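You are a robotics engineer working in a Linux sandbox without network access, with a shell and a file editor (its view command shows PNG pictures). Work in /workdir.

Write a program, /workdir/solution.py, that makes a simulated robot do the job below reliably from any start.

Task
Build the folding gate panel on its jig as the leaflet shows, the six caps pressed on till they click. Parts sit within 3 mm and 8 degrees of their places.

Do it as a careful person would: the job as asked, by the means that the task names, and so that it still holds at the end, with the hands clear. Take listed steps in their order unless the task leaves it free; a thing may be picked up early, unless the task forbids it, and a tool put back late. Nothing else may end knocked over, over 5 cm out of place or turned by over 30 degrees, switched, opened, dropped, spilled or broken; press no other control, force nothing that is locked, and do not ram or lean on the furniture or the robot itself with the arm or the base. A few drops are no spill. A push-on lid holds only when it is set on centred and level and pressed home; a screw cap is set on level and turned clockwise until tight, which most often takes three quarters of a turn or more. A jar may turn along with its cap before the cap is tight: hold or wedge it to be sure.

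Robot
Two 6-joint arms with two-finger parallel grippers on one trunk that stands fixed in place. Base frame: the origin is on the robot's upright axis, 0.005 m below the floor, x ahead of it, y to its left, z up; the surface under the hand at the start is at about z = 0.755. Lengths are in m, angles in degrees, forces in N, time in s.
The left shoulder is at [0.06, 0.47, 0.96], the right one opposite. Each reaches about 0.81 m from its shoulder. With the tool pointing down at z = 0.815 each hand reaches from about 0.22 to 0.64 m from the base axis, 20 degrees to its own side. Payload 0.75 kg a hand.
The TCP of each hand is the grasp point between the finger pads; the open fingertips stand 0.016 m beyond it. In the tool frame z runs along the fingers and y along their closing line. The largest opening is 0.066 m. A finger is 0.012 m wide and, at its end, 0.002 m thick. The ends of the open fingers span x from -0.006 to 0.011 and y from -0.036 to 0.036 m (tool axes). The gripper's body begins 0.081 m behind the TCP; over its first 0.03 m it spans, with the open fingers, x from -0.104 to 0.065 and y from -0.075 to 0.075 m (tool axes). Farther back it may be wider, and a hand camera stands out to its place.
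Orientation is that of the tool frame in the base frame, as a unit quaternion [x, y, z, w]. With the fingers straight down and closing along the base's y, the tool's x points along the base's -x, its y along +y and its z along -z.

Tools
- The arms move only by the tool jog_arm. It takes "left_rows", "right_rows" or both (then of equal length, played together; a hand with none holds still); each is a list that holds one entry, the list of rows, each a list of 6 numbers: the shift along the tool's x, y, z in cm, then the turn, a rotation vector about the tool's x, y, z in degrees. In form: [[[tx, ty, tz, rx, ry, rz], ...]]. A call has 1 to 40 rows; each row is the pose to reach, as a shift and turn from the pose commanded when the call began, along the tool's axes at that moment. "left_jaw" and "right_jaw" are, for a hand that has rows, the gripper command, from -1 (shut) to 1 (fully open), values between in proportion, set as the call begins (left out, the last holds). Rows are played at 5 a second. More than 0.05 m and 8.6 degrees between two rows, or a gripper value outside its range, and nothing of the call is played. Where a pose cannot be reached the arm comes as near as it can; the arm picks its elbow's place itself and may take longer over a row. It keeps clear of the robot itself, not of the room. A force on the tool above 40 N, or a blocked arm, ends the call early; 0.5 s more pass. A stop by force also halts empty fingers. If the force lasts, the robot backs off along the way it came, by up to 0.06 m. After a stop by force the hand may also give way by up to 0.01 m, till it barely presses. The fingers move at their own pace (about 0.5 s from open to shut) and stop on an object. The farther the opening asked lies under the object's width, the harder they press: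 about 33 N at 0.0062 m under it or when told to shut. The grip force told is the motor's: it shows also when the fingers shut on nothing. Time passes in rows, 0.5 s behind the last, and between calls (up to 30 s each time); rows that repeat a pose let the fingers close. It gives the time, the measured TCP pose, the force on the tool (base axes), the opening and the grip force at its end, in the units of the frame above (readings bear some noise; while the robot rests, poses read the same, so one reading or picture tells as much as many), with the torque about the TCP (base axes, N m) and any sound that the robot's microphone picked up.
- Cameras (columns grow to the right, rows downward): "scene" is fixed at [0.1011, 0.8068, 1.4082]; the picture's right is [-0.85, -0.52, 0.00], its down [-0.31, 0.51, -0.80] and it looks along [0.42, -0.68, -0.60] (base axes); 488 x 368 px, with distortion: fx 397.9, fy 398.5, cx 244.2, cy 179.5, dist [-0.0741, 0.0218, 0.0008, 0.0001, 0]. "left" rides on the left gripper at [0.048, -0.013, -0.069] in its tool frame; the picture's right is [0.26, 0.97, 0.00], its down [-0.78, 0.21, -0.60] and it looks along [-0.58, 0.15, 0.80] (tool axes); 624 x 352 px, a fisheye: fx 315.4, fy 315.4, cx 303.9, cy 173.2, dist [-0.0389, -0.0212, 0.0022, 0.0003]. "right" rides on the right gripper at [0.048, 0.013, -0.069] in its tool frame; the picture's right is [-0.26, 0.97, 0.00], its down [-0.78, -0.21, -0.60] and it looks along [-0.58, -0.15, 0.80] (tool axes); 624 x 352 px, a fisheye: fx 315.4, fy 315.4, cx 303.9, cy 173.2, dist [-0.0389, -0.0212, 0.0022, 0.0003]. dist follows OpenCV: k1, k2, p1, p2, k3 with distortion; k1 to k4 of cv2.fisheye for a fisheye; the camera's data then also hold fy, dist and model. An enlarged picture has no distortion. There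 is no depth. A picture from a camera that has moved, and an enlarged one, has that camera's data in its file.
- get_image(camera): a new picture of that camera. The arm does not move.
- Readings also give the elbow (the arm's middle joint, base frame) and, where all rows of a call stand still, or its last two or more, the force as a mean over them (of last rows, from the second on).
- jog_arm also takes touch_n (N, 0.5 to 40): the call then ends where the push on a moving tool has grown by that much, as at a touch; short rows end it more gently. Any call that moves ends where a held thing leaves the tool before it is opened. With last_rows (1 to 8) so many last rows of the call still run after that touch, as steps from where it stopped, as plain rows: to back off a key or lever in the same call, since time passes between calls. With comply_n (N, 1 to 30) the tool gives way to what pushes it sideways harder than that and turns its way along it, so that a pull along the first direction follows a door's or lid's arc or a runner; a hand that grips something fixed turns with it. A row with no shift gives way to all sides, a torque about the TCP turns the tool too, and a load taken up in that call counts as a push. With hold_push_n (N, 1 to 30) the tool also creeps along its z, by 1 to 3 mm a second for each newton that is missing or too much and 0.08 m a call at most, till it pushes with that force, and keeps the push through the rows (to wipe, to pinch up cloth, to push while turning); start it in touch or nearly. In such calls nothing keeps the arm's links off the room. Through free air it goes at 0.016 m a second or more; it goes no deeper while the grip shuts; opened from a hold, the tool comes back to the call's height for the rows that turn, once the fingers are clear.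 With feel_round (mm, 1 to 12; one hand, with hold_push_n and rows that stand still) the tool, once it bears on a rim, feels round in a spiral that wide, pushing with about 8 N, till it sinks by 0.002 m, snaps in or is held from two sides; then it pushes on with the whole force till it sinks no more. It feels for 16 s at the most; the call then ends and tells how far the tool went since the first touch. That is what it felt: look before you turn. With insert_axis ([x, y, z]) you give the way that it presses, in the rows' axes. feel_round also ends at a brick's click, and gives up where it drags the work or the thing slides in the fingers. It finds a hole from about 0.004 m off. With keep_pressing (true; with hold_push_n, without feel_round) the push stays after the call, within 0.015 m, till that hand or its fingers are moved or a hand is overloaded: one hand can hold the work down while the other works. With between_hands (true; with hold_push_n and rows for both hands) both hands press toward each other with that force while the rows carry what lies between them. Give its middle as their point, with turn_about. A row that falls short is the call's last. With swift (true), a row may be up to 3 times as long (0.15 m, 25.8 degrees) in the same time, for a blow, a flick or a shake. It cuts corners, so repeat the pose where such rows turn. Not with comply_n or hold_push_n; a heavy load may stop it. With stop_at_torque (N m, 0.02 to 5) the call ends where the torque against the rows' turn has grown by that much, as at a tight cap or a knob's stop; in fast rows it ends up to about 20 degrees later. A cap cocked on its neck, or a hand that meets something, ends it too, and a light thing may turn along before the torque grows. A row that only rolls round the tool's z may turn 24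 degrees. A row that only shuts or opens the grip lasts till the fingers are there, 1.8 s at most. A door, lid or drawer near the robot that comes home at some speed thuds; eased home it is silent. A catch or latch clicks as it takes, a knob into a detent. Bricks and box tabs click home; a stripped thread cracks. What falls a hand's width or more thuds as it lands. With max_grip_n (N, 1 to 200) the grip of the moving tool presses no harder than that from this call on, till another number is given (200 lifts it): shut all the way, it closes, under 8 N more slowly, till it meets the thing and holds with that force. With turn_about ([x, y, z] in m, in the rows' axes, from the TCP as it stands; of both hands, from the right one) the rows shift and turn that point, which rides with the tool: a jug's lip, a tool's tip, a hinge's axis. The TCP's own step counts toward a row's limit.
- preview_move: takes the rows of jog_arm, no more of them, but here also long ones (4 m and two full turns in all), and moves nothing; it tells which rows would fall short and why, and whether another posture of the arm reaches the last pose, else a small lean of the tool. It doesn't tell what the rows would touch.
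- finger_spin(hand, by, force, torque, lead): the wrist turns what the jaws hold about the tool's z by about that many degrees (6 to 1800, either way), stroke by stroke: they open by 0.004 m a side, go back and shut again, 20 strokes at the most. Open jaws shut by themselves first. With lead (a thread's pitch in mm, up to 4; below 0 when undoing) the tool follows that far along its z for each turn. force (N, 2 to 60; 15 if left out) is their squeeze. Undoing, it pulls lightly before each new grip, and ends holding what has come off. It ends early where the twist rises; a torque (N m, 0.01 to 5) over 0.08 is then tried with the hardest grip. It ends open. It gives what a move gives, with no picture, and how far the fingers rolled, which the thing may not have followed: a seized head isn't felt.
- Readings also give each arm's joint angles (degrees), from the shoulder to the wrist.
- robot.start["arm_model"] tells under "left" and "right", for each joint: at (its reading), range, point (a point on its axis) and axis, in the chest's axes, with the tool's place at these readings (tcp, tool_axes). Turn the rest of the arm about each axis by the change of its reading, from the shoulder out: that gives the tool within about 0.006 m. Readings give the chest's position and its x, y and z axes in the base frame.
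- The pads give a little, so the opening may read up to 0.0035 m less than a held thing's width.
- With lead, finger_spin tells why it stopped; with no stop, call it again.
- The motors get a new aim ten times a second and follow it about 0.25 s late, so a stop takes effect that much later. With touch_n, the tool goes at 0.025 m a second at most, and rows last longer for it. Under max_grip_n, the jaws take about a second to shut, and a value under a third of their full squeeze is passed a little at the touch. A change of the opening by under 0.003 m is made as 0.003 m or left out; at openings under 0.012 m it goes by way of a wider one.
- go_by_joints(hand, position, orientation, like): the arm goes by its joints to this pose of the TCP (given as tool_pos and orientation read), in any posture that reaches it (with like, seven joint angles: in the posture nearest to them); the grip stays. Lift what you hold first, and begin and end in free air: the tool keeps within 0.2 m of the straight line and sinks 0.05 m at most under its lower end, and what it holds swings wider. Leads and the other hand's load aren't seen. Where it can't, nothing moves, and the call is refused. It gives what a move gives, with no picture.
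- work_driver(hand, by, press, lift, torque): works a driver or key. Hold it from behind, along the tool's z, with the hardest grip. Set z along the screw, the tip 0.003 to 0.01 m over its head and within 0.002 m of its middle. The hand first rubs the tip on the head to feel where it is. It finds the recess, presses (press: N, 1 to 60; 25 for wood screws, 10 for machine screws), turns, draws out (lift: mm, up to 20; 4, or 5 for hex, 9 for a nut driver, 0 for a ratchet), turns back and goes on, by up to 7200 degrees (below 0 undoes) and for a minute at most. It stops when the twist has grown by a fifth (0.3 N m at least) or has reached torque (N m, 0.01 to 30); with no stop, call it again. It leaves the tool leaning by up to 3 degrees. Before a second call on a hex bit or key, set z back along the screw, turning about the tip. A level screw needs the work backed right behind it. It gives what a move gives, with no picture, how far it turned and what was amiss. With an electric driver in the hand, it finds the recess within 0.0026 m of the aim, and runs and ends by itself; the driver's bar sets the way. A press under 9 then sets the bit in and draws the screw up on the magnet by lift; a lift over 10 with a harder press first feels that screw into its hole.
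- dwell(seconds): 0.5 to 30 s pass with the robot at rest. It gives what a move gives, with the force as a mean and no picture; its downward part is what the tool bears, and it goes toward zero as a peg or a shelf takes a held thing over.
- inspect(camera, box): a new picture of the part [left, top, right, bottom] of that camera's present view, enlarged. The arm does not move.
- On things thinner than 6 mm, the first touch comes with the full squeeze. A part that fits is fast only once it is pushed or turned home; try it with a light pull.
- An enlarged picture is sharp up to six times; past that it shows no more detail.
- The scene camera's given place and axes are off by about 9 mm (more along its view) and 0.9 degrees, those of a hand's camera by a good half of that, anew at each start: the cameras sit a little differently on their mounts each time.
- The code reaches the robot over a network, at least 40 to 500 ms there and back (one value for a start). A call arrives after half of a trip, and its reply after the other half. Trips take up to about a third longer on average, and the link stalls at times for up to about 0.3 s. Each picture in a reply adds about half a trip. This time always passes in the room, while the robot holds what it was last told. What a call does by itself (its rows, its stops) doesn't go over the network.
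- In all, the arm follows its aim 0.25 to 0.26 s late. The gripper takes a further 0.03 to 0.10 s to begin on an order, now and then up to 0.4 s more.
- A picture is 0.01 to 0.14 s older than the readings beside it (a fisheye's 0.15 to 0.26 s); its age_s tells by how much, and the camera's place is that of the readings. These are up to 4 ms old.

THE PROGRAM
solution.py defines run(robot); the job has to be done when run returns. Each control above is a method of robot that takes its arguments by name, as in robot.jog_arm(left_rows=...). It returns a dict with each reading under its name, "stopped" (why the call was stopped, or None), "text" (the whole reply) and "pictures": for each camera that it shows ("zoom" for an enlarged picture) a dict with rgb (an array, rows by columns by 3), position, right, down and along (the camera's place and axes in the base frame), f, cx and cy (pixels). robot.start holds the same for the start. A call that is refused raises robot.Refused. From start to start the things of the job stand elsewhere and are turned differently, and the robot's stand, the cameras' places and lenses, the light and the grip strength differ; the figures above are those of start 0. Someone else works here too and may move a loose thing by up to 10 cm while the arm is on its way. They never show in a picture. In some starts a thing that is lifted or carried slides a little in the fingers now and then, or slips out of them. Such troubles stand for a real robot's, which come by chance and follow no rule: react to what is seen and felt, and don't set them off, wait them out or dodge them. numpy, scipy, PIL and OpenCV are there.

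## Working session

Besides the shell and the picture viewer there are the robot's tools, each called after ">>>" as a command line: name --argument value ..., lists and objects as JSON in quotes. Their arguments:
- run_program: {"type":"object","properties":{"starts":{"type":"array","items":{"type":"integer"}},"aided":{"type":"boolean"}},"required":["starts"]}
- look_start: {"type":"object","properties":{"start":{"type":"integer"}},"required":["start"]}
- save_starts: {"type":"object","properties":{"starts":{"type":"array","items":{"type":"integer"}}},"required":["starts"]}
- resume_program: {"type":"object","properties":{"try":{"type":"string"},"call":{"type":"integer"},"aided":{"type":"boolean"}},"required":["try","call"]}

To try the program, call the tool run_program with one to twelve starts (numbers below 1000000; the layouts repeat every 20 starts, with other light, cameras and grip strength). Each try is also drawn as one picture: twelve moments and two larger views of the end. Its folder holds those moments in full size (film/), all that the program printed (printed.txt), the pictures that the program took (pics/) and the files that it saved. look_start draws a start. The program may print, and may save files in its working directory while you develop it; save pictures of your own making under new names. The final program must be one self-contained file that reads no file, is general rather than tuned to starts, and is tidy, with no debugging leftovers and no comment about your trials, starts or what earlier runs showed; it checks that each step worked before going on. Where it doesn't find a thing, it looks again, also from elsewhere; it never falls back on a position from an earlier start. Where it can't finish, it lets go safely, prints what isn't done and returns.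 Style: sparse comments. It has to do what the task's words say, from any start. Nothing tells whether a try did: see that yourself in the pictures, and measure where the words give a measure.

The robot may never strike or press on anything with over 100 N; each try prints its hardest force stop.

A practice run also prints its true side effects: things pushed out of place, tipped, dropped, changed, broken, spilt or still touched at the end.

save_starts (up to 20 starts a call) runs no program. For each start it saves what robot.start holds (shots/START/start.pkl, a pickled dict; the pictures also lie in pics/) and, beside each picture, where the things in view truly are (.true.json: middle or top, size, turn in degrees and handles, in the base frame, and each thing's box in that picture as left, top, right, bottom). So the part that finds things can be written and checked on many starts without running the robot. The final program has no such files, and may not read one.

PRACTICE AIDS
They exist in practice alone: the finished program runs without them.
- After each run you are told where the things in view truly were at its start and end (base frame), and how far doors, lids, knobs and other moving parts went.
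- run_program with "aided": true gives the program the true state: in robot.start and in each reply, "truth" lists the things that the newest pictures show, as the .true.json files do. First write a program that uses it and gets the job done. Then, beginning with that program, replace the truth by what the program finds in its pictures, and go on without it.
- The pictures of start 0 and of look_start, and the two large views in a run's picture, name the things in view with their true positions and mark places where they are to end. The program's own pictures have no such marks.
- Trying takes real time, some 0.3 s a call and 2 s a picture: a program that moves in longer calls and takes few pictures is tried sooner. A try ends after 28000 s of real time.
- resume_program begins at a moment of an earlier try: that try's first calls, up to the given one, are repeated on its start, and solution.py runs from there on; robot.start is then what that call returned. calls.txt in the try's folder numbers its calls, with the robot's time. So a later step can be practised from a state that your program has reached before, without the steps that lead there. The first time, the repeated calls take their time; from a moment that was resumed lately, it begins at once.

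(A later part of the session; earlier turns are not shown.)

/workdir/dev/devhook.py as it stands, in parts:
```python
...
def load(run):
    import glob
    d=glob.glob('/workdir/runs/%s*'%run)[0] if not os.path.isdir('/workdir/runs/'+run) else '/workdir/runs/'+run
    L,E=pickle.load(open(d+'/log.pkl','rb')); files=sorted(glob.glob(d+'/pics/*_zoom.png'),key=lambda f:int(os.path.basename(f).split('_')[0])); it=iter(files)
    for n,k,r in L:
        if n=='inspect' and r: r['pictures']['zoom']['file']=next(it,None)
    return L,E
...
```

```bash
cd /workdir; cat src/b_vis.py; cat dev/devhook.py; cat dev/lg.sh dev/tb.sh; ls runs | tail -14
```

```text
# ---------------------------------------------------------------- vision

WIDE, MEDIUM, NARROW = [0, 0, 624, 352], [60, 0, 548, 352], [128, 0, 480, 346]


def tint(rgb):
    total = rgb.sum(-1) + 24
    return np.stack([1.3 * (rgb[..., 0] - rgb[..., 1]) / total, (rgb[..., 1] - rgb[..., 2]) / total,
                     0.09 * np.log(total)], -1)


def white_of(rgb):
    """The colour of the table top: the bright, pale part of the picture."""
    pixels = rgb[::4, ::4].reshape(-1, 3).astype(float)
    pale = pixels[(np.ptp(pixels, axis=1) < 0.25 * pixels.max(1)) & (pixels.max(1) > 60)]
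    if len(pale) < 100:
        return COLOURS[TABLE]
    return np.median(pale[pale.sum(1) >= np.percentile(pale.sum(1), 30)], axis=0)


class View:
    """An enlarged, and so undistorted, picture of a hand camera."""

    def __init__(self, picture, white):
        self.f, self.centre = picture['f'], np.array([picture['cx'], picture['cy']]) - 0.5
        self.image = cv2.GaussianBlur((picture['rgb'] * (COLOURS[TABLE] / white)).astype(np.float32), (0, 0), 0.7)
        self.size = np.array(self.image.shape[1::-1])

    def pixels(self, points):
        return points[..., :2] / np.maximum(points[..., 2:], 1e-3) * self.f + self.centre

    def rays(self, pixels):
        rays = np.c_[(pixels - self.centre) / self.f, np.ones(len(pixels))]
        return rays / norm(rays, axis=1)[:, None]

    def shows(self, pixels):
        return ((pixels > 4) & (pixels < self.size - 5)).all(-1)

    def colours(self, pixels):
        pixels = np.clip(pixels, -1e4, 1e4).astype(np.float32)
        return cv2.remap(self.image, pixels[..., 0], pixels[..., 1], cv2.INTER_LINEAR,
                         borderMode=cv2.BORDER_REPLICATE)


def cast(bodies, camera, rays):
    """Depth, stuff and body index that each ray meets first."""
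    depth, stuff, owner = np.full(len(rays), 1e4), np.full(len(rays), TABLE), np.full(len(rays), -1)
    for index, body in enumerate(bodies):
        seen = inv(body.pose) @ camera
        local = rays @ seen[:3, :3].T
        for solid in body.solids:
            t = solid.hit(seen[:3, 3], local)
            first = t < depth
            depth[first], stuff[first], owner[first] = t[first], solid.stuff, index
    return depth, stuff, owner


def outline_points(bodies, camera, view):
    """Points along all outlines. Columns: place, direction, body index, stuff, end of the body (0 on long sides)."""
    rows = [np.zeros((0, 9))]
    for index, body in enumerate(bodies):
        seen = inv(camera) @ body.pose
        eye = inv(seen)[:3, 3]
        for solid in body.solids:
            if not solid.traced:
                continue
            a, b = solid.outline(eye)
            if solid.stuff in (STEEL, BRASS) and not body.toppled:
                # Upright metal faces mirror what lies around them, so only their upper edges show.
                upper = np.minimum(a[:, 2], b[:, 2]) > solid.middle[2]
                a, b = a[upper], b[upper]
            length = norm(b - a, axis=1)
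            end = np.sign(a[:, 1] + b[:, 1]) * (length < 20)
            a, b = apply(seen, a), apply(seen, b)
            steps = length * view.f / np.maximum((a[:, 2] + b[:, 2]) / 2, 60)
            steps /= np.where(length > 20, np.clip(steps.sum() / 120, 3, 9), 2.5)
            steps = np.minimum(steps, length / np.where(length > 20, 2, 0.4)) + 1e-9
            run = np.r_[0, np.cumsum(steps)]
            at = np.arange(0.5, run[-1])
            k = np.searchsorted(run, at) - 1
            along = b[k] - a[k]
            rows.append(np.c_[a[k] + along * ((at - run[k]) / steps[k])[:, None], along,
                              np.tile([index, solid.stuff], (len(k), 1)), end[k]])
    rows = np.concatenate(rows)
    return rows[(rows[:, 2] > 15) & view.shows(view.pixels(rows[:, :3]))]


class Edges:
    """The visible outline points of the map in one view, with the picture's edges across each."""

    def __init__(self, bodies, camera, view, reach, traced):
        rows = outline_points(bodies[:traced], camera, view)
        pixels, distance = view.pixels(rows[:, :3]), norm(rows[:, :3], axis=1)
        along = view.pixels(rows[:, :3] + 1e-3 * rows[:, 3:6]) - pixels
        normal = along[:, ::-1] * [1, -1] / (norm(along, axis=1)[:, None] + 1e-12)
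        both = view.rays(np.r_[pixels - 0.7 * normal, pixels + 0.7 * normal])
        depth, stuff, owner = [x.reshape(2, -1) for x in cast(bodies, camera, both)]
        own = (owner == rows[:, 6]) & (stuff == rows[:, 7]) & (abs(depth - distance) < 20)
        normal[own[1]] *= -1
        behind = np.where(own[1], stuff[0], stuff[1])
        keep = ((own[0] ^ own[1]) & (behind != rows[:, 7]) & (behind != UNSEEN)
                & (np.where(own[1], depth[0], depth[1]) > distance - 2))
        self.view, self.pixels, self.normal = view, pixels[keep], normal[keep]
        self.points, self.owner, self.end = rows[keep, :3], rows[keep, 6].astype(int), rows[keep, 8]
        if keep.any():
            self.reach = max(3.0, reach * view.f / np.median(self.points[:, 2]))
            self.search(rows[keep, 7].astype(int), behind[keep])

    def search(self, stuff, behind):
        step = max(1.0, self.reach / 20)
        count = np.ceil(self.reach / step) + 3
        offsets = np.arange(-count, count + 1) * step
        line = self.pixels[:, None] + self.normal[:, None] * offsets[:, None]
        beside = (self.normal[:, ::-1] * [1.5, -1.5])[:, None]
        colours = sum(self.view.colours(line + k * beside) for k in (-1, 0, 1)) / 3
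        sharp = norm(colours[:, 2:] - colours[:, :-2], axis=-1)
        a, b, c = sharp[:, 1:-3], sharp[:, 2:-2], sharp[:, 3:-1]
        peak = (b >= a) & (b > c)
        self.offsets = offsets[3:-3] + step * np.where(peak, 0.5 * (a - c) / np.minimum(a - 2 * b + c, -1e-6), 0)
        tints = tint(colours)

        def score(inside):
            contrast = tint(COLOURS[behind]) - tint(inside)
            g = (tints * (contrast / np.maximum((contrast ** 2).sum(1), 0.04 ** 2)[:, None])[:, None]).sum(-1)
            broad, fine = (g[:, 6:] + g[:, 5:-1] - g[:, 1:-5] - g[:, :-6]) / 2, g[:, 4:-2] - g[:, 2:-4]
            return np.where(peak & (broad > 0.25), np.sqrt(np.clip(broad, 0, 1.2) * np.clip(fine, 0, 1)), 0)
        self.scores = np.maximum(score(COLOURS[stuff]), 0.7 * score(GLARING[stuff]))

    def linearise(self, bodies, camera, camera_doubt):
        """Sets how far each point moves across its edge for each doubt of the camera and the bodies."""
        P = self.points
        g = np.c_[self.normal, -(self.normal * P[:, :2]).sum(1) / P[:, 2]] * self.view.f / P[:, 2:]
        still = ~np.array([body.rides for body in bodies])[self.owner]
        columns = [-(np.c_[g, np.cross(P, g)] * still[:, None]) @ camera_doubt]
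        for index, body in enumerate(bodies):
            mine, back = self.owner == index, inv(body.pose) @ camera
            local = g[mine] @ back[:3, :3].T
            columns.append(np.zeros((len(P), body.doubt.shape[1])))
            columns[-1][mine] = np.c_[local, np.cross(apply(back, P[mine]), local)] @ body.doubt
        # Blur and bevels make a whole outline look a little wider or narrower, which must not pass for depth.
        swelling = (self.owner[:, None] == np.arange(len(bodies))) * (0.1 + 0.06 * self.view.f / P[:, 2:])
        self.slopes = np.hstack(columns + [swelling])

    def choose(self, change, spread):
        miss = self.offsets - (self.slopes @ change)[:, None]
        weights = self.scores * np.exp(-miss ** 2 / (2 * spread ** 2))
        best = np.arange(len(miss)), weights.argmax(1)
        allowed = np.maximum(1.5, 0.4 * self.view.f / self.points[:, 2])
        self.found = (weights[best] > 0.1) & (abs(miss[best]) < allowed)
        return self.offsets[best], weights[best] / spread ** 2


def judge(body, end, found, *normal):
    """Sets the share of a body's outline that was found: in all, and at its worse end or in its worst direction."""
    body.edges, body.match = len(found), found.sum() / max(len(found), 1)
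    if body.kind == 'jig':
        normal = np.array(normal)
        shares = np.linalg.solve(normal @ normal.T + 10 * np.eye(2), (normal * found) @ normal.T + 6 * np.eye(2))
        body.detail = np.linalg.eigvals(shares).real.min()
    else:
        body.detail = min((found[end == e].sum() + 1.2) / (np.sum(end == e) + 2) for e in (-1, 1))


def fit(bodies, camera, camera_doubt, views, reach, traced=None):
    """Moves the camera and the bodies, within their doubts, till the outlines lie on the pictures' edges."""
    first_camera, first_poses = camera, [body.pose for body in bodies]
    ends = np.cumsum([camera_doubt.shape[1]] + [body.doubt.shape[1] for body in bodies])
    state, change = np.zeros((2, ends[-1] + len(bodies)))
    for radius in np.geomspace(reach, 1.2, max(2, int(np.ceil(np.log(reach / 1.2) / np.log(2.3))) + 1)):
        sets = [e for e in (Edges(bodies, camera, view, radius, traced) for view in views) if len(e.points)]
        for edges in sets:
            edges.linearise(bodies, camera, camera_doubt)
        change[:ends[-1]] = 0
        for share in (0.6, 0.42, 0.3, 0.21, 0.15, 0.12):
            information, pull = np.eye(len(state)), -state
            for edges in sets:
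                offset, weight = edges.choose(change, max(edges.reach * share, 1.0))
                information = information + edges.slopes.T @ (edges.slopes * weight[:, None])
                pull = pull + edges.slopes.T @ (weight * offset)
            change = np.linalg.solve(information, pull)
        state[:ends[-1]] += change[:ends[-1]]
        camera = first_camera @ twist(camera_doubt @ state[:ends[0]])
        for body, pose, part in zip(bodies, first_poses, np.split(state, ends)[1:]):
            body.pose = (camera @ inv(first_camera) if body.rides else np.eye(4)) @ pose @ twist(body.doubt @ part)
    rows = np.concatenate([np.zeros((0, 5))] + [np.c_[e.owner, e.end, e.found, e.normal] for e in sets])
    for index, body in enumerate(bodies[:traced]):
        judge(body, *rows[rows[:, 0] == index, 1:].T)
    DEV.fitted(sets)  # DEV
    return camera


def likeness(rgb, stuffs):
    """How likely each pixel is to show one of these stuffs."""
    known = tint(np.r_[COLOURS[:UNSEEN], GLARING[:UNSEEN]]).astype(np.float32)
    miss = (((tint(rgb)[..., None, :] - known) / np.float32([0.03, 0.03, 0.04])) ** 2).sum(-1)
    odds = (1 + miss / 4) ** -4
    return odds[..., np.isin(np.arange(len(known)) % UNSEEN, stuffs)].sum(-1) / odds.sum(-1)


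def spot(kind, view, camera, cover, z, centre, span, count, elsewhere=()):
    """The likeliest poses for a thing at height z, by its colour and shape in the picture as seen from above."""
    solid = SHAPES[kind][0]
    stuffs = {PLY: (PLY, GREEN, BRASS, WALNUT), ZINC: (ZINC, TABLE)}.get(solid.stuff, (solid.stuff,))
    width, length, top = np.ptp(solid.points, axis=0)
    cell = 5.0 if width > 50 else 1.5 if length > 50 else 1.0
    line = np.arange(-span, span, cell)
    grid = np.stack(np.broadcast_arrays(centre[0] + line, centre[1] + line[:, None], z + top), -1)
    pixels = view.pixels(apply(inv(camera), grid))
    coarse = np.stack(np.meshgrid(*[np.arange(2, n, 4) for n in view.size]), -1)
    hidden = (cast(cover, camera, view.rays(coarse.reshape(-1, 2)))[2] >= 0).reshape(coarse.shape[:2])
    column, row = np.moveaxis(np.clip(pixels // 4, 0, view.size // 4 - 1).astype(int), -1, 0)
    alike = likeness(view.colours(pixels), stuffs)
    if solid.stuff == PLY:
        alike = cv2.morphologyEx(alike, cv2.MORPH_CLOSE, np.ones((7, 7)))
    evidence = (2 * alike - 1) * (view.shows(pixels) & ~hidden[row, column])
    for body in elsewhere:
        evidence[(abs(apply(inv(body.pose), grid)[..., :2]) < body.solids[0].points.max(0)[:2]).all(-1)] = -1
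    half = int(solid.radius / cell) + 5
    found = []
    for yaw in np.arange(0, 180, 5 if width > 50 else 3 if length > 50 else 180) * DEG:
        corners = (apply(spin('z', yaw), solid.points)[:, :2] / cell + half).round().astype(np.int32)
        inside = cv2.fillConvexPoly(np.zeros((2 * half + 1,) * 2, np.float32), cv2.convexHull(corners), 1)
        around = cv2.dilate(inside, cv2.getStructuringElement(cv2.MORPH_ELLIPSE, (9, 9))) - inside
        score = cv2.filter2D(evidence.astype(np.float32), -1, (inside / inside.sum() - around / around.sum()) / 2,
                             borderType=cv2.BORDER_CONSTANT)
        peaks = (score == cv2.dilate(score, np.ones((11, 11)))) & (score > 0.15)
        found += [(s, level(x, y, z, yaw)) for s, (x, y, _) in zip(score[peaks], grid[peaks])]
    poses = []
    for _, pose in sorted(found, key=lambda f: -f[0]):
        steps = [inv(other) @ pose for other in poses]
        if not any((abs(s[:2, 3]) < [0.7 * width, 0.7 * length]).all() and abs(wrap(yaw_of(s), np.pi)) < 30 * DEG
                   for s in steps):
            poses.append(pose)
            if len(poses) == count:
                break
    return poses
import numpy as np, cv2, pickle, time, traceback, os
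np.set_printoptions(precision=2,suppress=True,linewidth=220)
last=[];LOG=[];EV=[];SAVE=False;N=[0];G={};T=[0.0]
def fitted(sets):
    global last; last=sets
def draw(e,scale=1):
    im=np.clip(e.view.image*1.25,0,255); im=cv2.resize(im,None,fx=scale,fy=scale,interpolation=cv2.INTER_CUBIC); im=(255*(np.clip(im,0,255)/255.)**.75).astype(np.uint8)
    for u,f in zip(e.pixels,e.found):
        p=((u+.5)*scale-.5); cv2.circle(im,tuple((p*16).astype(int)),13,(0,255,255) if f else (255,0,0),-1,cv2.LINE_AA,4)
    return im
def say(*a):
    print('[%d %.0fs]'%(len(LOG)-1,T[0]),*[np.round(x,2) if isinstance(x,(float,np.floating)) else x for x in a],flush=True,file=open('dev.txt','a') if SAVE else None)
def event(name,**k): EV.append((len(LOG)-1,name,k))
def looked(arm,world,*a):
    event('look',hand=arm.hand,q=arm.q.copy(),tool=arm.pose(),mount=arm.mount.copy(),white=arm.white,opening=arm.opening,bodies=[(b.kind,b.pose.copy(),b.rides,b.edges,b.match,b.doubt.copy()) for b in world.bodies])
    if SAVE and last:
        os.makedirs('fit',exist_ok=True); cv2.imwrite('fit/%04d.jpg'%(len(LOG)-1),np.hstack([draw(e) for e in last])[...,::-1],[cv2.IMWRITE_JPEG_QUALITY,88])
    if a: say(*a)
class Proxy:
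    def __init__(s,r): s._r=r;s.Refused=r.Refused;s.start=r.start;LOG.append(('start',{},slim(r.start)))
    def __getattr__(s,n):
        def f(**k):
            try: r=getattr(s._r,n)(**k)
            except s.Refused as e:
                say('REFUSED',n,str(e)[:300]); LOG.append((n,k,None)); raise
            LOG.append((n,k,slim(r))); T[0]=r.get('time_s',T[0])
            if r.get('stopped'): say('STOPPED',r['stopped'][:150])
            for key in r:
                if 'sound' in key or 'heard' in key: say('SOUND',key,r[key])
            return r
        return f
def slim(r):
    r=dict(r); r['pictures']={c:{k:v for k,v in p.items() if k!='rgb'} for c,p in (r.get('pictures') or {}).items()}; return r
def wrap(run,g):
    def go(robot):
        global SAVE,G; SAVE=True; G=g; t=time.time()
        try: run(Proxy(robot))
        except Exception: print(traceback.format_exc()[-700:])
        pickle.dump((LOG,EV),open('log.pkl','wb')); print('real %.0f s cpu %.0f s'%(time.time()-t,time.process_time()))
    return go
def load(run):
    import glob
    d=glob.glob('/workdir/runs/%s*'%run)[0] if not os.path.isdir('/workdir/runs/'+run) else '/workdir/runs/'+run
    L,E=pickle.load(open(d+'/log.pkl','rb')); files=sorted(glob.glob(d+'/pics/*_zoom.png'),key=lambda f:int(os.path.basename(f).split('_')[0])); it=iter(files)
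    for n,k,r in L:
        if n=='inspect' and r: r['pictures']['zoom']['file']=next(it,None)
    return L,E
def picture(entry):
    p=dict(entry[2]['pictures']['zoom']); p['rgb']=cv2.imread(p['file'])[...,::-1].copy(); return p
def checkpoint(job):
    if not SAVE: return
    os.makedirs('cp',exist_ok=True)
    class P(pickle.Pickler):
        def persistent_id(s,o):
            if isinstance(o,Proxy): return 'robot'
            if isinstance(o,type) and G.get(o.__name__) is o and o.__name__ not in('Rotation',): return o.__name__
    P(open('cp/%d.pkl'%(len(LOG)-1+BASE[0]),'wb')).dump(job)
BASE=[0]
def restore(fn,g,robot=None):
    class U(pickle.Unpickler):
        def persistent_load(s,p): return robot if p=='robot' else g[p]
    job=U(open(fn,'rb')).load(); BASE[0]=int(os.path.basename(fn)[:-4])
    for b in job.bodies: b.solids=g['SHAPES'][b.kind]
    return job
#!/bin/bash
# lg RUN from to [all]
awk -v a=$2 -v b=$3 '{n=substr($1,2)+0; if(n>=a&&n<=b)print}' /workdir/runs/$1/dev.txt | { if [ -z "$4" ]; then grep -v " look "; else cat; fi; } | sed 's/  */ /g; s/\[ /[/g; s/ \]/]/g; s/^\[\([0-9]*\) [0-9]*s\]/\1/' | cut -c1-${W:-130}
#!/bin/bash
# tb RUN pattern nbefore [max]
dev/lg.sh $1 0 99999 | grep -v "retry\|guides" | uniq | grep -m${4:-1} -B$3 "$2" | cut -c1-${W:-105}
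020_start37
024_start11
024_start20
024_start21
024_start22
024_start24
024_start28
024_start35
024_start37
025_start11
025_start20
025_start35
026_start20
026_start21
```

```bash
cd /workdir; for r in 024_start20 024_start37 024_start11; do echo == $r; grep -E "TROUBLE|DONE|STOPPED" runs/$r/dev.txt | sed 's/  */ /g' | cut -c1-90 | tr '\n' ';' ; echo; done
```

```text
== 024_start20
[66 104s] DONE post ((1, 0),);[105 156s] DONE post ((0, 0),);[140 203s] DONE post ((-1, 0),);[214 305s] DONE spacer ((1, -1),);[247 349s] DONE spacer ((-1, 1),);[294 425s] DONE riveted slat ((0, -1), (1, 1));[334 493s] DONE riveted slat ((-1, -1), (0, 1));[406 618s] DONE plain slat ((0, 1), (1, -1));[499 778s] DONE plain slat ((-1, 1), (0, -1));[537 833s] DONE spacer ((1, 1),);[585 916s] DONE spacer ((-1, -1),);[649 1016s] DONE cap ((1, 1),);[728 1136s] DONE cap ((0, 1),);[795 1236s] DONE cap ((1, -1),);[812 1261s] TROUBLE the cap did not click;[824 1269s] TROUBLE the cap does not lie as it should;[851 1313s] TROUBLE the right arm cannot reach there;[905 1386s] DONE cap ((-1, 1),);[955 1464s] DONE cap ((0, -1),);[1072 1606s] TROUBLE the cap does not go on;[1140 1701s] DONE cap ((-1, -1),);[1293 1908s] TROUBLE the cap does not go on;[1315 1944s] TROUBLE the cap lies another way round;[1321 1956s] TROUBLE the cap lies another way round;[1454 2122s] TROUBLE the cap does not go on;[1537 2245s] TROUBLE the right arm cannot reach there;[1636 2379s] TROUBLE the right arm cannot reach there;[1763 2542s] TROUBLE the right arm cannot reach there;[1890 2702s] TROUBLE the cap does not go on;[1961 2796s] DONE cap ((1, -1),);[1983 2830s] TROUBLE the cap did not click;[1995 2839s] TROUBLE the cap does not lie as it should;[1999 2844s] TROUBLE no arm can bring a cap to its place;[1999 2844s] TROUBLE no arm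 can bring a cap to its place;[1999 2844s] TROUBLE no arm can bring a cap to its place;[1999 2844s] TROUBLE no arm can bring a cap to its place;[1999 2844s] TROUBLE no arm can bring a cap to its place;[1999 2844s] TROUBLE no arm can bring a cap to its place;[1999 2844s] TROUBLE no arm can bring a cap to its place;[1999 2844s] TROUBLE no arm can bring a cap to its place;[1999 2844s] TROUBLE no arm can bring a cap to its place;[1999 2844s] TROUBLE no arm can bring a cap to its place;[1999 2844s] TROUBLE no arm can bring a cap to its place;[1999 2844s] TROUBLE no arm can bring a cap to its place;
== 024_start37
[113 188s] DONE post ((-1, 0),);[126 218s] STOPPED stopped in row 7 (left hand): the held thing left the tool; the command;[127 220s] TROUBLE the post slipped out;[238 376s] DONE post ((0, 0),);[298 458s] DONE post ((1, 0),);[311 482s] TROUBLE the fingers missed the spacer;[335 530s] TROUBLE the fingers missed the spacer;[384 606s] DONE spacer ((-1, 1),);[418 652s] DONE spacer ((1, -1),);[484 763s] DONE riveted slat ((0, -1), (1, 1));[525 822s] DONE riveted slat ((-1, -1), (0, 1));[564 878s] DONE plain slat ((0, 1), (1, -1));[609 946s] DONE plain slat ((-1, 1), (0, -1));[615 963s] TROUBLE the spacer is not where it should be;[622 972s] TROUBLE the spacer is not where it should be;[686 1054s] DONE spacer ((-1, -1),);[724 1107s] DONE spacer ((1, 1),);[762 1160s] DONE cap ((1, -1),);[815 1242s] DONE cap ((0, -1),);[857 1301s] DONE cap ((1, 1),);[910 1369s] DONE cap ((-1, -1),);[1014 1488s] TROUBLE the cap does not go on;[1042 1527s] TROUBLE the cap lies another way round;[1051 1542s] TROUBLE the cap is not where it should be;[1065 1560s] TROUBLE the cap is not where it should be;[1105 1608s] DONE cap ((-1, 1),);[1119 1628s] TROUBLE no arm can bring a cap to its place;[1119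 1628s] TROUBLE no arm can bring a cap to its place;[1119 1628s] TROUBLE no arm can bring a cap to its place;[1119 1628s] TROUBLE no arm can bring a cap to its place;[1119 1628s] TROUBLE no arm can bring a cap to its place;[1119 1628s] TROUBLE no arm can bring a cap to its place;[1119 1628s] TROUBLE no arm can bring a cap to its place;[1119 1628s] TROUBLE no arm can bring a cap to its place;[1119 1628s] TROUBLE no arm can bring a cap to its place;[1119 1628s] TROUBLE no arm can bring a cap to its place;[1119 1628s] TROUBLE no arm can bring a cap to its place;[1119 1628s] TROUBLE no arm can bring a cap to its place;[1119 1628s] TROUBLE no arm can bring a cap to its place;[1119 1628s] TROUBLE no arm can bring a cap to its place;[1119 1628s] TROUBLE no arm can bring a cap to its place;[1119 1628s] TROUBLE no arm can bring a cap to its place;[1119 1628s] TROUBLE no arm can bring a cap to its place;[1119 1628s] TROUBLE no arm can bring a cap to its place;[1119 1628s] TROUBLE no arm can bring a cap to its place;[1119 1628s] TROUBLE no arm can bring a cap to its place;[1119 1628s] TROUBLE no arm can bring a cap to its place;[1119 1628s] TROUBLE no arm can bring a cap to its place;[1119 1628s] TROUBLE no arm can bring a cap to its place;[1119 1628s] TROUBLE no arm can bring a cap to its place;[1119 1628s] TROUBLE no arm can bring a cap to its place;[1119 1628s] TROUBLE no arm can bring a cap to its place;
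== 024_start11
[104 166s] DONE post ((-1, 0),);[148 226s] DONE post ((0, 0),);[202 297s] DONE post ((1, 0),);[256 362s] DONE spacer ((-1, 1),);[294 411s] DONE spacer ((1, -1),);[358 507s] DONE riveted slat ((0, -1), (1, 1));[440 621s] DONE riveted slat ((-1, -1), (0, 1));[519 732s] DONE plain slat ((0, 1), (1, -1));[644 894s] TROUBLE the right arm cannot reach there;[704 986s] DONE plain slat ((-1, 1), (0, -1));[784 1104s] DONE spacer ((-1, -1),);[838 1191s] DONE spacer ((1, 1),);[912 1292s] DONE cap ((1, -1),);[987 1402s] DONE cap ((0, -1),);[1003 1429s] TROUBLE the cap lies another way round;[1081 1529s] DONE cap ((1, 1),);[1156 1618s] DONE cap ((-1, -1),);[1175 1644s] STOPPED stopped in row 4 (right hand): the force on the tool passed its limit;[1176 1646s] TROUBLE stopped in row 4 (right hand): the force on the tool passed its limit;[1213 1690s] DONE cap ((0, 1),);[1229 1724s] TROUBLE the cap lies another way round;[1235 1732s] TROUBLE the cap is not where it should be;[1313 1822s] DONE cap ((-1, 1),);
```

```bash
cd /workdir; W=120 dev/lg.sh 024_start20 729 851; echo; W=120 dev/lg.sh 024_start37 565 609
```

```text
731 PUT 0.96 0.94/114 col 0.89 [0.35 0.59 0.]
733 DOWN 0.0 [-0.39 0.8 -1.13] push 0.54
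734 DOWN -2.5 [1.2 -0.32 -1.3] push 2.43
735 PRESS [-0.01 -0.05 -0.46] [-2.04 2.3 10.34]
736 SOUND heard snap
736 PRESS [-0.7 0.11 -1.66] [3.84 -2.17 13.04]
738 PLAN cap right tilt 45 off 1 cost 2.26 
743 part 0.95 0.89/98 w 50 [0.13 -0.12 0. 0. 0. 0.]
746 part 0.86 0.82/139 w 28 [-0.46 -0.05 0. 0. 0. 0.]
748 TAKE miss [-0.17 0.76 0.16] push -0.05
752 load 0.92 0.88/71 w 14 [-0.35 0.81 -1.06 0.35 0.53 0.02]
756 load 0.78 0.76/87 w 14 [0.26 -0.15 0.65 -0.07 -0.15 -0.01]
756 guides [124.69 -0.7]
759 load 0.91 0.83/85 w 14 [-0.14 0.01 -0.23 0.13 -0. -0.01]
769 SETTLED [0.83 -0.66 -0.5] play 0.09
770 DOWN 7.5 [1.95 0.4 3.71] push 0.2
771 DOWN 4.0 [1.12 1.23 2.08] push 1.04
773 retry 0.84 0.74 0.88 0.8 3 [-0.01 -0.02 0.12]
773 load 0.84 0.74/91 w 14 [-0.56 0.55 0.29 -0.04 0.01 -0.]
773 SEEN [1.23 1.34 -2.27]
777 retry 0.77 0.63 0.78 0.69 2 [-0.03 -0.3 -1.46]
777 load 0.77 0.63/91 w 14 [-0.16 0.1 -0.12 0.05 0. 0.]
785 SETTLED [0.14 0.44 -0.54] play 0.00
786 DOWN 7.5 [-0.21 -0.05 0.64] push 0.61
787 DOWN 4.0 [0.62 1.07 2.82] push 1.0
789 retry 0.81 0.66 0.87 0.84 2 [-0.04 -0.32 -1.33]
789 load 0.87 0.84/93 w 14 [0.3 -0.15 -1.46 0.27 0.03 0.]
789 SEEN [0.7 0.56 -3.41]
790 DOWN 1.8 [0.13 1.69 1.31] push -0.41
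795 PUT 0.68 0.42/110 col 0.86 [0.29 0.35 0.]
795 DONE cap ((1, -1),)
795 PLAN press right tilt 45 cost 1.9
798 PUT 0.76 0.64/110 col 0.87 [-0. 0.23 0.]
806 DOWN 0.0 [-0.12 0.65 1.61] push -0.26
807 DOWN -2.5 [0.76 1.58 0.52] push 1.3
808 PRESS [2.04 0.39 -0.53] [-10.18 -8.57 9.38]
809 PRESS [1.88 -0.09 -0.95] [9.95 9.12 13.13]
810 PRESS [-2.89 4.86 -2.36] [7.58 7.64 16.22]
812 TROUBLE the cap did not click
812 PLAN press right tilt 45 cost 2.0
815 PUT 0.33 0.19/112 col 0.12 [0. 0. 0.]
817 PUT 0.32 0.05/114 col 0.18 [0. 0. 0.]
821 PUT 0.11 0.06/101 col 0.09 [0. 0. 0.]
824 PUT 0.10 0.08/101 col 0.09 [0. 0. 0.]
824 TROUBLE the cap does not lie as it should
828 jig 0.47 0.29 -> 0.64 0.63 [-0.29 -2.43 0.]
828 PLAN cap right tilt 45 off 1 cost 2.28 
832 part 0.99 0.97/96 w 50 [-0.02 -1.77 0. 0. 0. 0.]
835 part 0.84 0.75/140 w 28 [-0.04 0.17 0. 0. 0. 0.]
837 TAKE miss [0.48 -0.84 0.2] push -0.1
841 load 1.00 0.98/83 w 14 [-0.17 -0.04 0.35 -0.19 0.13 0.]
845 retry 0.86 0.73 0.87 0.74 4 [0.09 0.59 -1.77]
845 load 0.86 0.73/84 w 14 [0.01 -0.09 0.03 -0.02 0.01 0.]
845 guides [125.32 -0.18]
848 retry 0.67 0.58 0.83 0.75 6 [0.61 -0.16 1.47]
848 load 0.83 0.75/85 w 14 [0.76 3.03 2.26 23.79 0.09 0.11]
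851 TROUBLE the right arm cannot reach there

567 part 0.96 0.86/375 w 50 [-0.02 -0.23 0. 0. 0. 0.32]
570 part 0.97 0.79/315 w 28 [-0.09 -0.37 0. 0. 0. -0.01]
576 TAKE miss [0.53 0.18 -0.63] push 0.03
580 load 0.98 0.80/181 w 15 [-0.35 -0.2 -0.64 0.57 0.06 -0.22]
585 retry 0.81 0.11 0.9 0.17 1 [0.8 0.74 -0.59]
585 load 0.81 0.11/146 w 15 [-0.16 0.42 -0.42 0.03 -0.06 0.08]
585 guides [-124.68 -0.16] [0.56 -0.49]
588 retry 0.88 0.30 0.9 0.6 1 [0.87 0.99 -1.38]
588 load 0.90 0.60/148 w 15 [-0.42 1.83 -1.43 -0.27 0.04 0.09]
598 SETTLED [0.77 -0.98 -2.45 0.82 -1.05 -3.63] play 0.01
599 DOWN 11.5 [-0.62 0.83 0.56 -0.53 0.69 -0.57] push -0.19
600 DOWN 8.0 [0.59 0.58 1.8 0.05 1.39 1.47] push 0.02
602 load 0.94 0.60/139 w 15 [-0.02 0.07 -0.25 0.14 0. 0.05]
602 SEEN [0.83 0.53 -3.51 0.12 1.59 -3.4]
603 DOWN 5.5 [1.46 1.12 1.54 0.94 1.9 1.9] push 0.49
604 DOWN -0.5 [0.73 1.11 -1.41 1.05 0.58 1.54] push 0.02
609 PUT 0.92 0.74/263 col 0.48 [0.09 -0.39 -0.17 0.99 -0.39 -0.41]
609 DONE plain slat ((-1, 1), (0, -1))
609 PLAN spacer left tilt 27 off 2 cost 4.25 rest [62.5 100. 14.5 -0.]
```

```bash
cd /workdir; cat dev/tr.py; python - <<'E'
import sys; sys.path.insert(0,'dev')
import devhook as D, numpy as np
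L,E=D.load('024_start37')
last={}
for i,(n,k,r) in enumerate(L):
    if r and r.get('truth') and i>520:
        t=r['truth']; jig=[x for x in t if 'jig' in x['name']]
        sl=[x for x in t if 'plain' in x['name']]
        s=' '.join('%s'%np.round(np.array(x.get('middle',x.get('top')))*1000).astype(int)+'t%s'%x.get('tilt') for x in sl)
        if s!=last.get('s') and len(sl)==2: print(i,s); last['s']=s
E
```

```text
import sys; sys.path.insert(0,'/workdir/dev')
from rivets import *
# tr.py RUN name calls... : truth (jig frame) and map
run=sys.argv[1]; R=Run(run); name=sys.argv[2]
for c in map(int,sys.argv[3:]):
    T=R.L[c][2].get('truth') or []; j=[t for t in T if 'jig' in t['name']] or [t for t in R.L[0][2]['truth'] if 'jig' in t['name']]; j=j[0]
    J=level(*np.multiply(j['centre'][:2],1000),1000*j['foot_top_z'][0],j['yaw']*DEG); k=R.looks[max(x for x in R.looks if x<=c)]; P=k['bodies'][0][1]
    if abs(wrap(yaw_of(J)-yaw_of(P)))>1.5: J=J@spin('z',np.pi)
    print(c,'T',' '.join('%s(%.0f,%.0f,%.0f y%.0f t%.0f)'%(t['name'][:2],*apply(inv(J),np.multiply(t['centre'],1000)),wrap(t['yaw']*DEG-yaw_of(J),np.pi)/DEG,t['tilt']) for t in T if t['name'].endswith(name)))
    print('    M',' '.join('%s(%.0f,%.0f,%.0f y%.0f t%.0f m%.1f)'%(b[0][:2],*apply(inv(P)@b[1],[0,0,{'post':15.5,'riveted slat':5,'cap':7}.get(b[0],2)]),wrap(yaw_of(inv(P)@b[1]),np.pi)/DEG,np.arccos(min(1,b[1][2,2]))/DEG,b[4]) for b in k['bodies'] if b[0].endswith(name)))Traceback (most recent call last):
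  File "<stdin>", line 9, in <module>
  File "<stdin>", line 9, in <genexpr>
TypeError: unsupported operand type(s) for *: 'NoneType' and 'int'
```

```bash
cd /workdir; python dev/tr.py 024_start37 slat 564 602 609 686 724 762 910 1014 1105 2>&1 | cut -c1-200; python dev/tr.py 024_start37 spacer 418 609 724 2>&1 | cut -c1-200
```

```text
564 T ri(63,1,33 y-35 t0) pl(-208,19,23 y0 t0) ri(-62,-0,33 y-36 t0) pl(60,0,41 y37 t4)
    M pl(61,-0,36 y37 t1 m0.9) ri(63,0,34 y-36 t0 m0.9) ri(-62,-0,34 y-36 t0 m0.8) pl(-208,21,22 y-0 t0 m0.0)
602 T ri(63,1,33 y-35 t0) pl(-64,1,47 y37 t1) ri(-62,-0,33 y-36 t0) pl(60,0,41 y37 t4)
    M pl(61,-0,34 y37 t0 m0.3) ri(63,0,34 y-36 t0 m0.6) ri(-62,-0,34 y-36 t0 m0.9) pl(-61,-0,44 y37 t0 m0.9)
609 T ri(62,1,33 y-36 t0) pl(-63,-0,34 y36 t0) ri(-63,-0,33 y-36 t0) pl(60,0,41 y37 t4)
    M pl(61,-0,34 y37 t0 m0.1) ri(63,0,34 y-36 t0 m0.8) ri(-62,-0,34 y-36 t0 m0.9) pl(-63,-0,34 y36 t0 m0.9)
686 T ri(62,1,33 y-36 t0) pl(-63,-0,34 y36 t0) ri(-63,-0,33 y-36 t0) pl(60,0,41 y37 t4)
    M pl(61,-0,35 y37 t0 m0.2) ri(63,0,34 y-36 t0 m0.7) ri(-62,-0,34 y-36 t0 m0.8) pl(-63,-0,35 y36 t0 m0.8)
724 T ri(63,0,33 y-36 t0) pl(-63,-0,34 y36 t0) ri(-63,-0,33 y-36 t0) pl(60,-1,41 y37 t4)
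    M pl(61,-0,35 y37 t0 m0.2) ri(63,0,34 y-36 t0 m0.9) ri(-62,-0,34 y-36 t0 m0.7) pl(-63,-0,35 y36 t0 m1.0)
762 T ri(63,0,33 y-36 t0) pl(-63,-0,34 y36 t0) ri(-63,-0,33 y-36 t0) pl(60,-1,41 y37 t4)
    M pl(61,-0,35 y37 t0 m0.8) ri(63,0,34 y-36 t0 m0.9) ri(-62,-0,34 y-36 t0 m0.1) pl(-63,-0,35 y36 t0 m0.6)
910 T ri(63,0,33 y-36 t0) pl(-64,-0,34 y36 t0) ri(-63,-0,33 y-36 t0) pl(61,-2,41 y37 t4)
    M pl(61,-0,35 y37 t0 m0.1) ri(63,0,34 y-36 t0 m0.0) ri(-62,-0,34 y-36 t0 m0.9) pl(-63,-0,35 y36 t0 m0.8)
1014 T ri(63,0,33 y-36 t0) pl(-63,-0,34 y36 t0) ri(-63,-0,33 y-36 t0) pl(61,-3,41 y38 t3)
    M pl(61,-0,35 y37 t0 m0.4) ri(63,0,34 y-36 t0 m0.4) ri(-62,-0,34 y-36 t0 m1.0) pl(-63,-0,35 y36 t0 m1.0)
1105 T ri(63,0,33 y-36 t0) pl(-63,-0,34 y36 t0) ri(-63,-0,33 y-36 t0) pl(61,-3,41 y38 t4)
    M pl(61,-0,35 y37 t0 m0.1) ri(63,0,34 y-36 t0 m0.4) ri(-62,-0,34 y-36 t0 m0.9) pl(-63,-0,35 y36 t0 m1.0)
418 T br(-126,85,30 y58 t0) br(125,-86,30 y43 t0) br(247,-23,22 y-2 t0) br(252,-83,22 y6 t0)
    M sp(221,24,22 y-87 t0 m0.0) sp(233,-35,22 y-87 t0 m0.2) sp(-125,85,30 y-87 t0 m0.5) sp(124,-86,30 y-87 t0 m0.7)
609 T br(-127,84,30 y58 t0) br(125,-85,30 y43 t0) br(247,-23,22 y-2 t0) br(252,-83,22 y6 t0)
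    M sp(221,22,22 y-87 t0 m0.0) sp(232,-37,22 y-87 t0 m0.0) sp(-125,85,30 y-87 t0 m0.0) sp(124,-86,30 y-87 t0 m1.0)
724 T br(-127,83,30 y58 t0) br(126,-85,30 y43 t0) br(-125,-87,34 y-73 t0) br(125,87,34 y-16 t0)
    M sp(-125,85,31 y-87 t0 m0.0) sp(124,-86,31 y-87 t0 m1.0) sp(-125,-86,35 y-87 t0 m0.7) sp(125,86,35 y-87 t0 m0.8)
```

```bash
cd /workdir; W=130 dev/lg.sh 024_start37 526 564; python dev/tr.py 024_start37 "plain slat" 548 551 557 560 | cut -c1-150; cat dev/show.py | head -30
```

```text
529 part 0.96 0.89/323 w 50 [-0.11 -0.11 0. 0. 0. 0.04]
532 part 0.96 0.85/343 w 28 [0.23 -0.24 0. 0. 0. -0.02]
536 TAKE miss [0.64 0.77 0.57] push 0.24
540 load 0.98 0.91/227 w 15 [-0.47 0.26 -1.46 0.86 0.03 -0.21]
545 load 0.86 0.60/166 w 15 [-0.18 0.35 -0.53 0.09 -0.06 0.02]
545 guides [0.27 -0.36] [124.71 -0.35]
548 load 0.96 0.60/184 w 15 [-0.18 -0.33 -0.2 0.26 -0.01 -0.04]
554 SETTLED [-0.12 0.83 -0. 0.06 0.55 -0.86] play 0.00
555 DOWN 11.5 [-0.92 0.06 0.8 -1.01 0.19 0.22] push -0.12
556 DOWN 8.0 [0.24 -1.06 0.22 -0.33 -0.19 0.24] push 0.1
558 load 0.93 0.80/187 w 15 [-0.04 0. -0.27 0.23 -0. -0.]
558 SEEN [0.36 -1.29 -5.48 -0.37 -0.2 -4.58]
559 DOWN 2.1 [0.14 -1.14 0.63 -0.21 -0.61 1.68] push 3.83
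564 PUT 0.87 0.44/239 col 0.48 [1.63 -0.51 3.45 -0.08 -0.57 -1.09]
564 DONE plain slat ((0, 1), (1, -1))
564 PLAN plain slat right tilt 27 off 26 cost 1.66 
548 T pl(-208,19,23 y0 t0) pl(59,1,55 y37 t1)
    M pl(60,1,52 y37 t1 m1.0) pl(-208,21,22 y-0 t0 m1.0)
551 T pl(-208,19,23 y0 t0) pl(61,-1,55 y37 t2)
    M pl(60,1,52 y37 t1 m1.0) pl(-208,21,22 y-0 t0 m1.0)
557 T pl(-208,19,23 y0 t0) pl(60,0,45 y37 t1)
    M pl(60,1,52 y37 t1 m1.0) pl(-208,21,22 y-0 t0 m1.0)
560 T pl(-208,19,23 y0 t0) pl(60,0,41 y37 t4)
    M pl(61,-0,42 y37 t0 m0.9) pl(-208,21,22 y-0 t0 m0.0)
import sys,cv2,glob,numpy as np
run=sys.argv[1];sc=float(sys.argv[2]);ims=[]
for a in sys.argv[3:]:
    n,_,k=a.partition(':');im=cv2.imread('/workdir/runs/%s/fit/%04d.jpg'%(run,int(n)))
    P=[im[:,i:i+624] for i in range(0,im.shape[1],624)]
    for p in([P[int(k)]] if k else P):
        p=cv2.resize(p,None,fx=sc,fy=sc,interpolation=cv2.INTER_AREA);cv2.putText(p,a,(3,16),0,.55,(0,255,255),1,cv2.LINE_AA);ims.append(p)
c=min(len(ims),max(1,int(1600/ims[0].shape[1])))
if len(ims)==4 and c==3:c=2
while len(ims)%c: ims.append(ims[0]*0)
cv2.imwrite('/tmp/l.png',np.vstack([np.hstack(ims[i:i+c]) for i in range(0,len(ims),c)]))
```

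```bash
cd /workdir; python dev/show.py 024_start37 0.8 558 564
```

```text
(no output)
```

View /tmp/l.png

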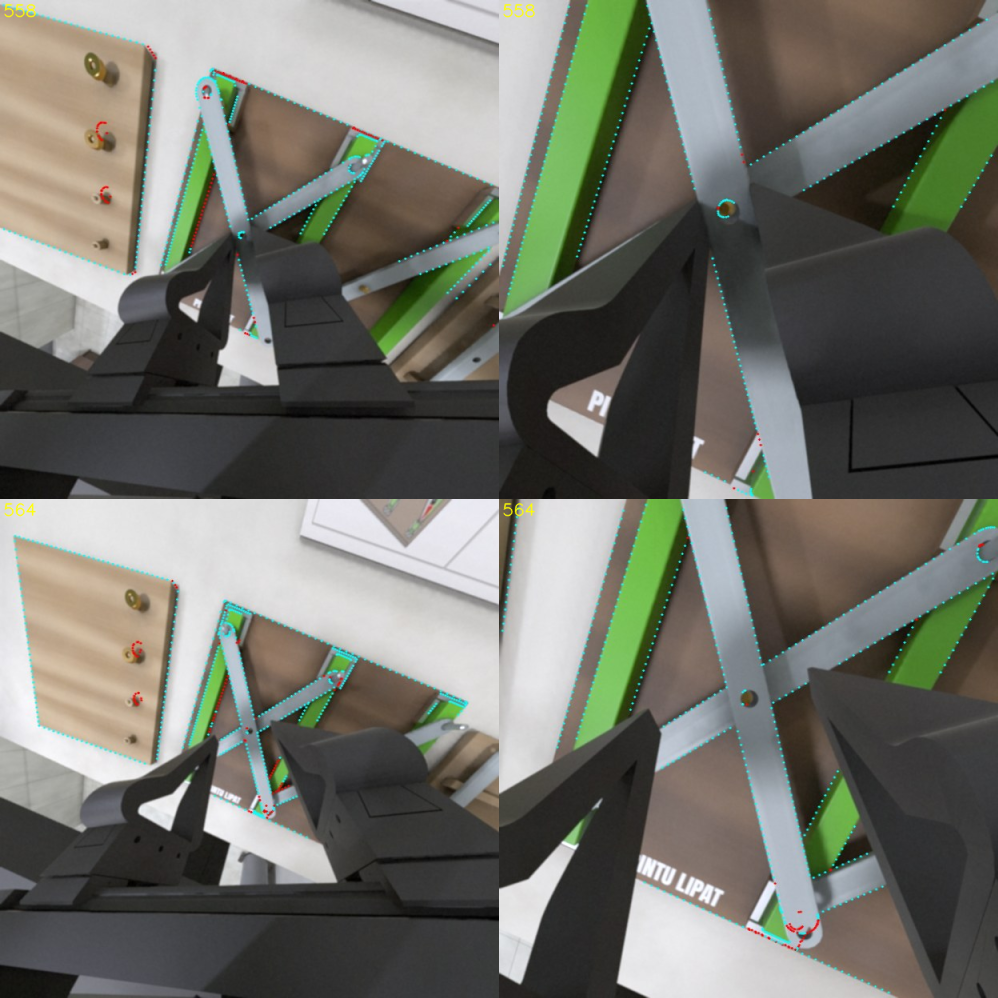

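```bash
cd /workdir; python dev/tr.py 024_start20 cap 789 795 798 815 845 848 | cut -c1-170;  python dev/show.py 024_start20 0.6 789:1 798:1 815:1 841:1 845:1 848:1
```

```text
789 T pr(126,84,43 y71 t0) pr(-1,84,43 y42 t0) pr(125,-86,50 y-74 t0) pr(59,-379,18 y-31 t0)
    M ca(110,-384,18 y-6 t0 m0.0) ca(58,-375,18 y-6 t0 m0.0) ca(151,-383,18 y-6 t0 m0.0) ca(0,85,44 y-6 t0 m0.0) ca(125,-85,50 y-66 t0 m0.8) ca(125,85,44 y-6 t0 m0.8)
795 T pr(125,84,43 y70 t0) pr(-1,84,43 y42 t0) pr(125,-85,44 y-74 t0) pr(59,-379,18 y-31 t0)
    M ca(110,-384,18 y-6 t0 m0.0) ca(58,-375,18 y-6 t0 m0.0) ca(151,-383,18 y-6 t0 m0.0) ca(0,85,44 y-6 t0 m0.0) ca(125,-85,46 y-6 t0 m0.7) ca(125,85,44 y-6 t0 m0.8)
798 T pr(125,84,43 y70 t0) pr(-1,84,43 y42 t0) pr(125,-85,44 y-74 t0) pr(59,-379,18 y-31 t0)
    M ca(110,-384,18 y-6 t0 m0.0) ca(58,-375,18 y-6 t0 m0.0) ca(151,-383,18 y-6 t0 m0.0) ca(0,85,44 y-6 t0 m0.0) ca(125,-85,46 y-6 t0 m0.8) ca(125,85,44 y-6 t0 m0.7)
815 T pr(126,84,43 y71 t0) pr(-1,84,43 y42 t0) pr(93,-89,21 y81 t180) pr(59,-379,18 y-31 t0)
    M ca(110,-384,18 y-6 t0 m0.0) ca(58,-375,18 y-6 t0 m0.0) ca(151,-383,18 y-6 t0 m0.0) ca(0,85,44 y-6 t0 m0.0) ca(125,-86,46 y-6 t0 m0.3) ca(125,85,44 y-6 t0 m0.8)
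845 T pr(126,84,43 y71 t0) pr(-1,84,43 y42 t0) pr(93,-89,21 y81 t180) pr(111,-106,100 y-41 t0)
    M ca(110,-382,18 y-6 t0 m0.0) ca(109,-104,100 y-46 t0 m0.9) ca(152,-380,18 y-6 t0 m0.0) ca(0,85,44 y-6 t0 m0.9) ca(125,85,44 y-6 t0 m0.7) ca(92,-87,22 y-6 t0 m0.8)
848 T pr(126,84,43 y71 t0) pr(-1,84,43 y42 t0) pr(93,-89,21 y81 t180) pr(122,-86,58 y-40 t0)
    M ca(110,-382,18 y-6 t0 m0.0) ca(121,-86,59 y-46 t0 m0.7) ca(152,-380,18 y-6 t0 m0.0) ca(0,85,44 y-6 t0 m1.0) ca(125,85,44 y-6 t0 m0.9) ca(92,-87,22 y-6 t0 m0.9)
```

View /tmp/l.png

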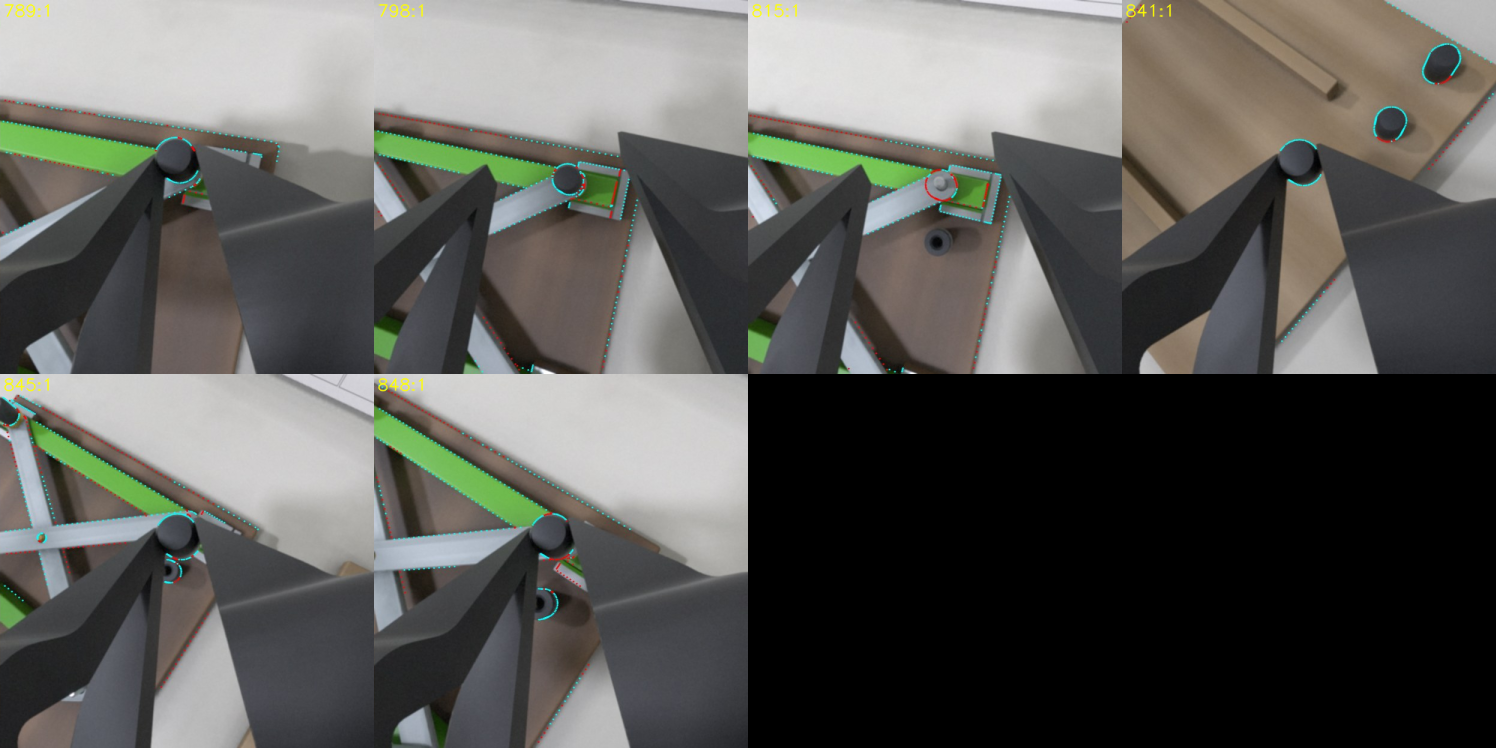

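```bash
cd /workdir; W=130 dev/lg.sh 024_start37 299 350; python dev/tr.py 024_start37 spacer 60 298 307 331 | cut -c1-170;  python dev/show.py 024_start37 0.6 $(grep -E "^\[(30[0-9]|32[0-9]|33[0-4]) .* part" runs/024_start37/dev.txt | sed 's/^\[\([0-9]*\).*/\1:1/')
```

```text
303 retry 0.75 0.51 0.82 0.67 1 [-0.05 -0.5 2.67]
303 part 0.82 0.67/64 w 50 [-0.58 -0.31 2.67 0. 0. 0.]
306 part 0.94 0.92/85 w 28 [0.23 -0.4 0. 0. 0. 0.]
310 TAKE miss [-0.74 0.21 0.46] push 0.64
311 TROUBLE the fingers missed the spacer
323 PLAN spacer right tilt 40 off 2 cost 1.94 
328 retry 0.82 0.63 1.0 0.91 1 [0.35 -0.4 2.41]
328 part 1.00 0.91/60 w 50 [0.46 -0.49 2.41 0. 0. 0.]
331 part 0.92 0.88/87 w 28 [-0.2 -0.11 0. 0. 0. 0.]
334 TAKE miss [0.73 0.02 -0.29] push -1.48
335 TROUBLE the fingers missed the spacer
343 PLAN spacer right tilt 40 off 2 cost 2.55 
347 retry 0.85 0.61 0.91 0.81 1 [-0.39 1.04 -4.91]
347 part 0.91 0.81/65 w 50 [-0.47 1.33 -4.91 0. 0. 0.]
350 part 0.85 0.81/66 w 28 [-0.77 -0.46 0. 0. 0. 0.]
60 T br(210,84,22 y12 t0) br(222,25,22 y12 t0) br(234,-34,22 y12 t0) br(246,-92,22 y12 t0)
    M sp(221,24,22 y-87 t0 m1.0) sp(233,-35,22 y-87 t0 m0.0) sp(210,82,22 y-87 t0 m0.0)
298 T br(210,84,22 y12 t0) br(222,25,22 y12 t0) br(234,-34,22 y12 t0) br(246,-92,22 y12 t0)
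    M sp(221,24,22 y-87 t0 m0.0) sp(233,-35,22 y-87 t0 m0.8) sp(210,82,22 y-87 t0 m0.0)
307 T br(210,84,22 y12 t0) br(222,25,22 y12 t0) br(234,-34,22 y12 t0) br(246,-92,22 y12 t0)
    M sp(221,24,22 y-87 t0 m0.9) sp(233,-35,22 y-87 t0 m0.9) sp(210,83,25 y-87 t0 m0.9)
331 T br(219,96,22 y2 t0) br(228,35,22 y9 t0) br(238,-25,22 y9 t0) br(247,-83,22 y8 t0)
    M sp(221,24,22 y-87 t0 m0.1) sp(233,-35,22 y-87 t0 m0.0) sp(220,94,24 y-87 t0 m0.9)
```

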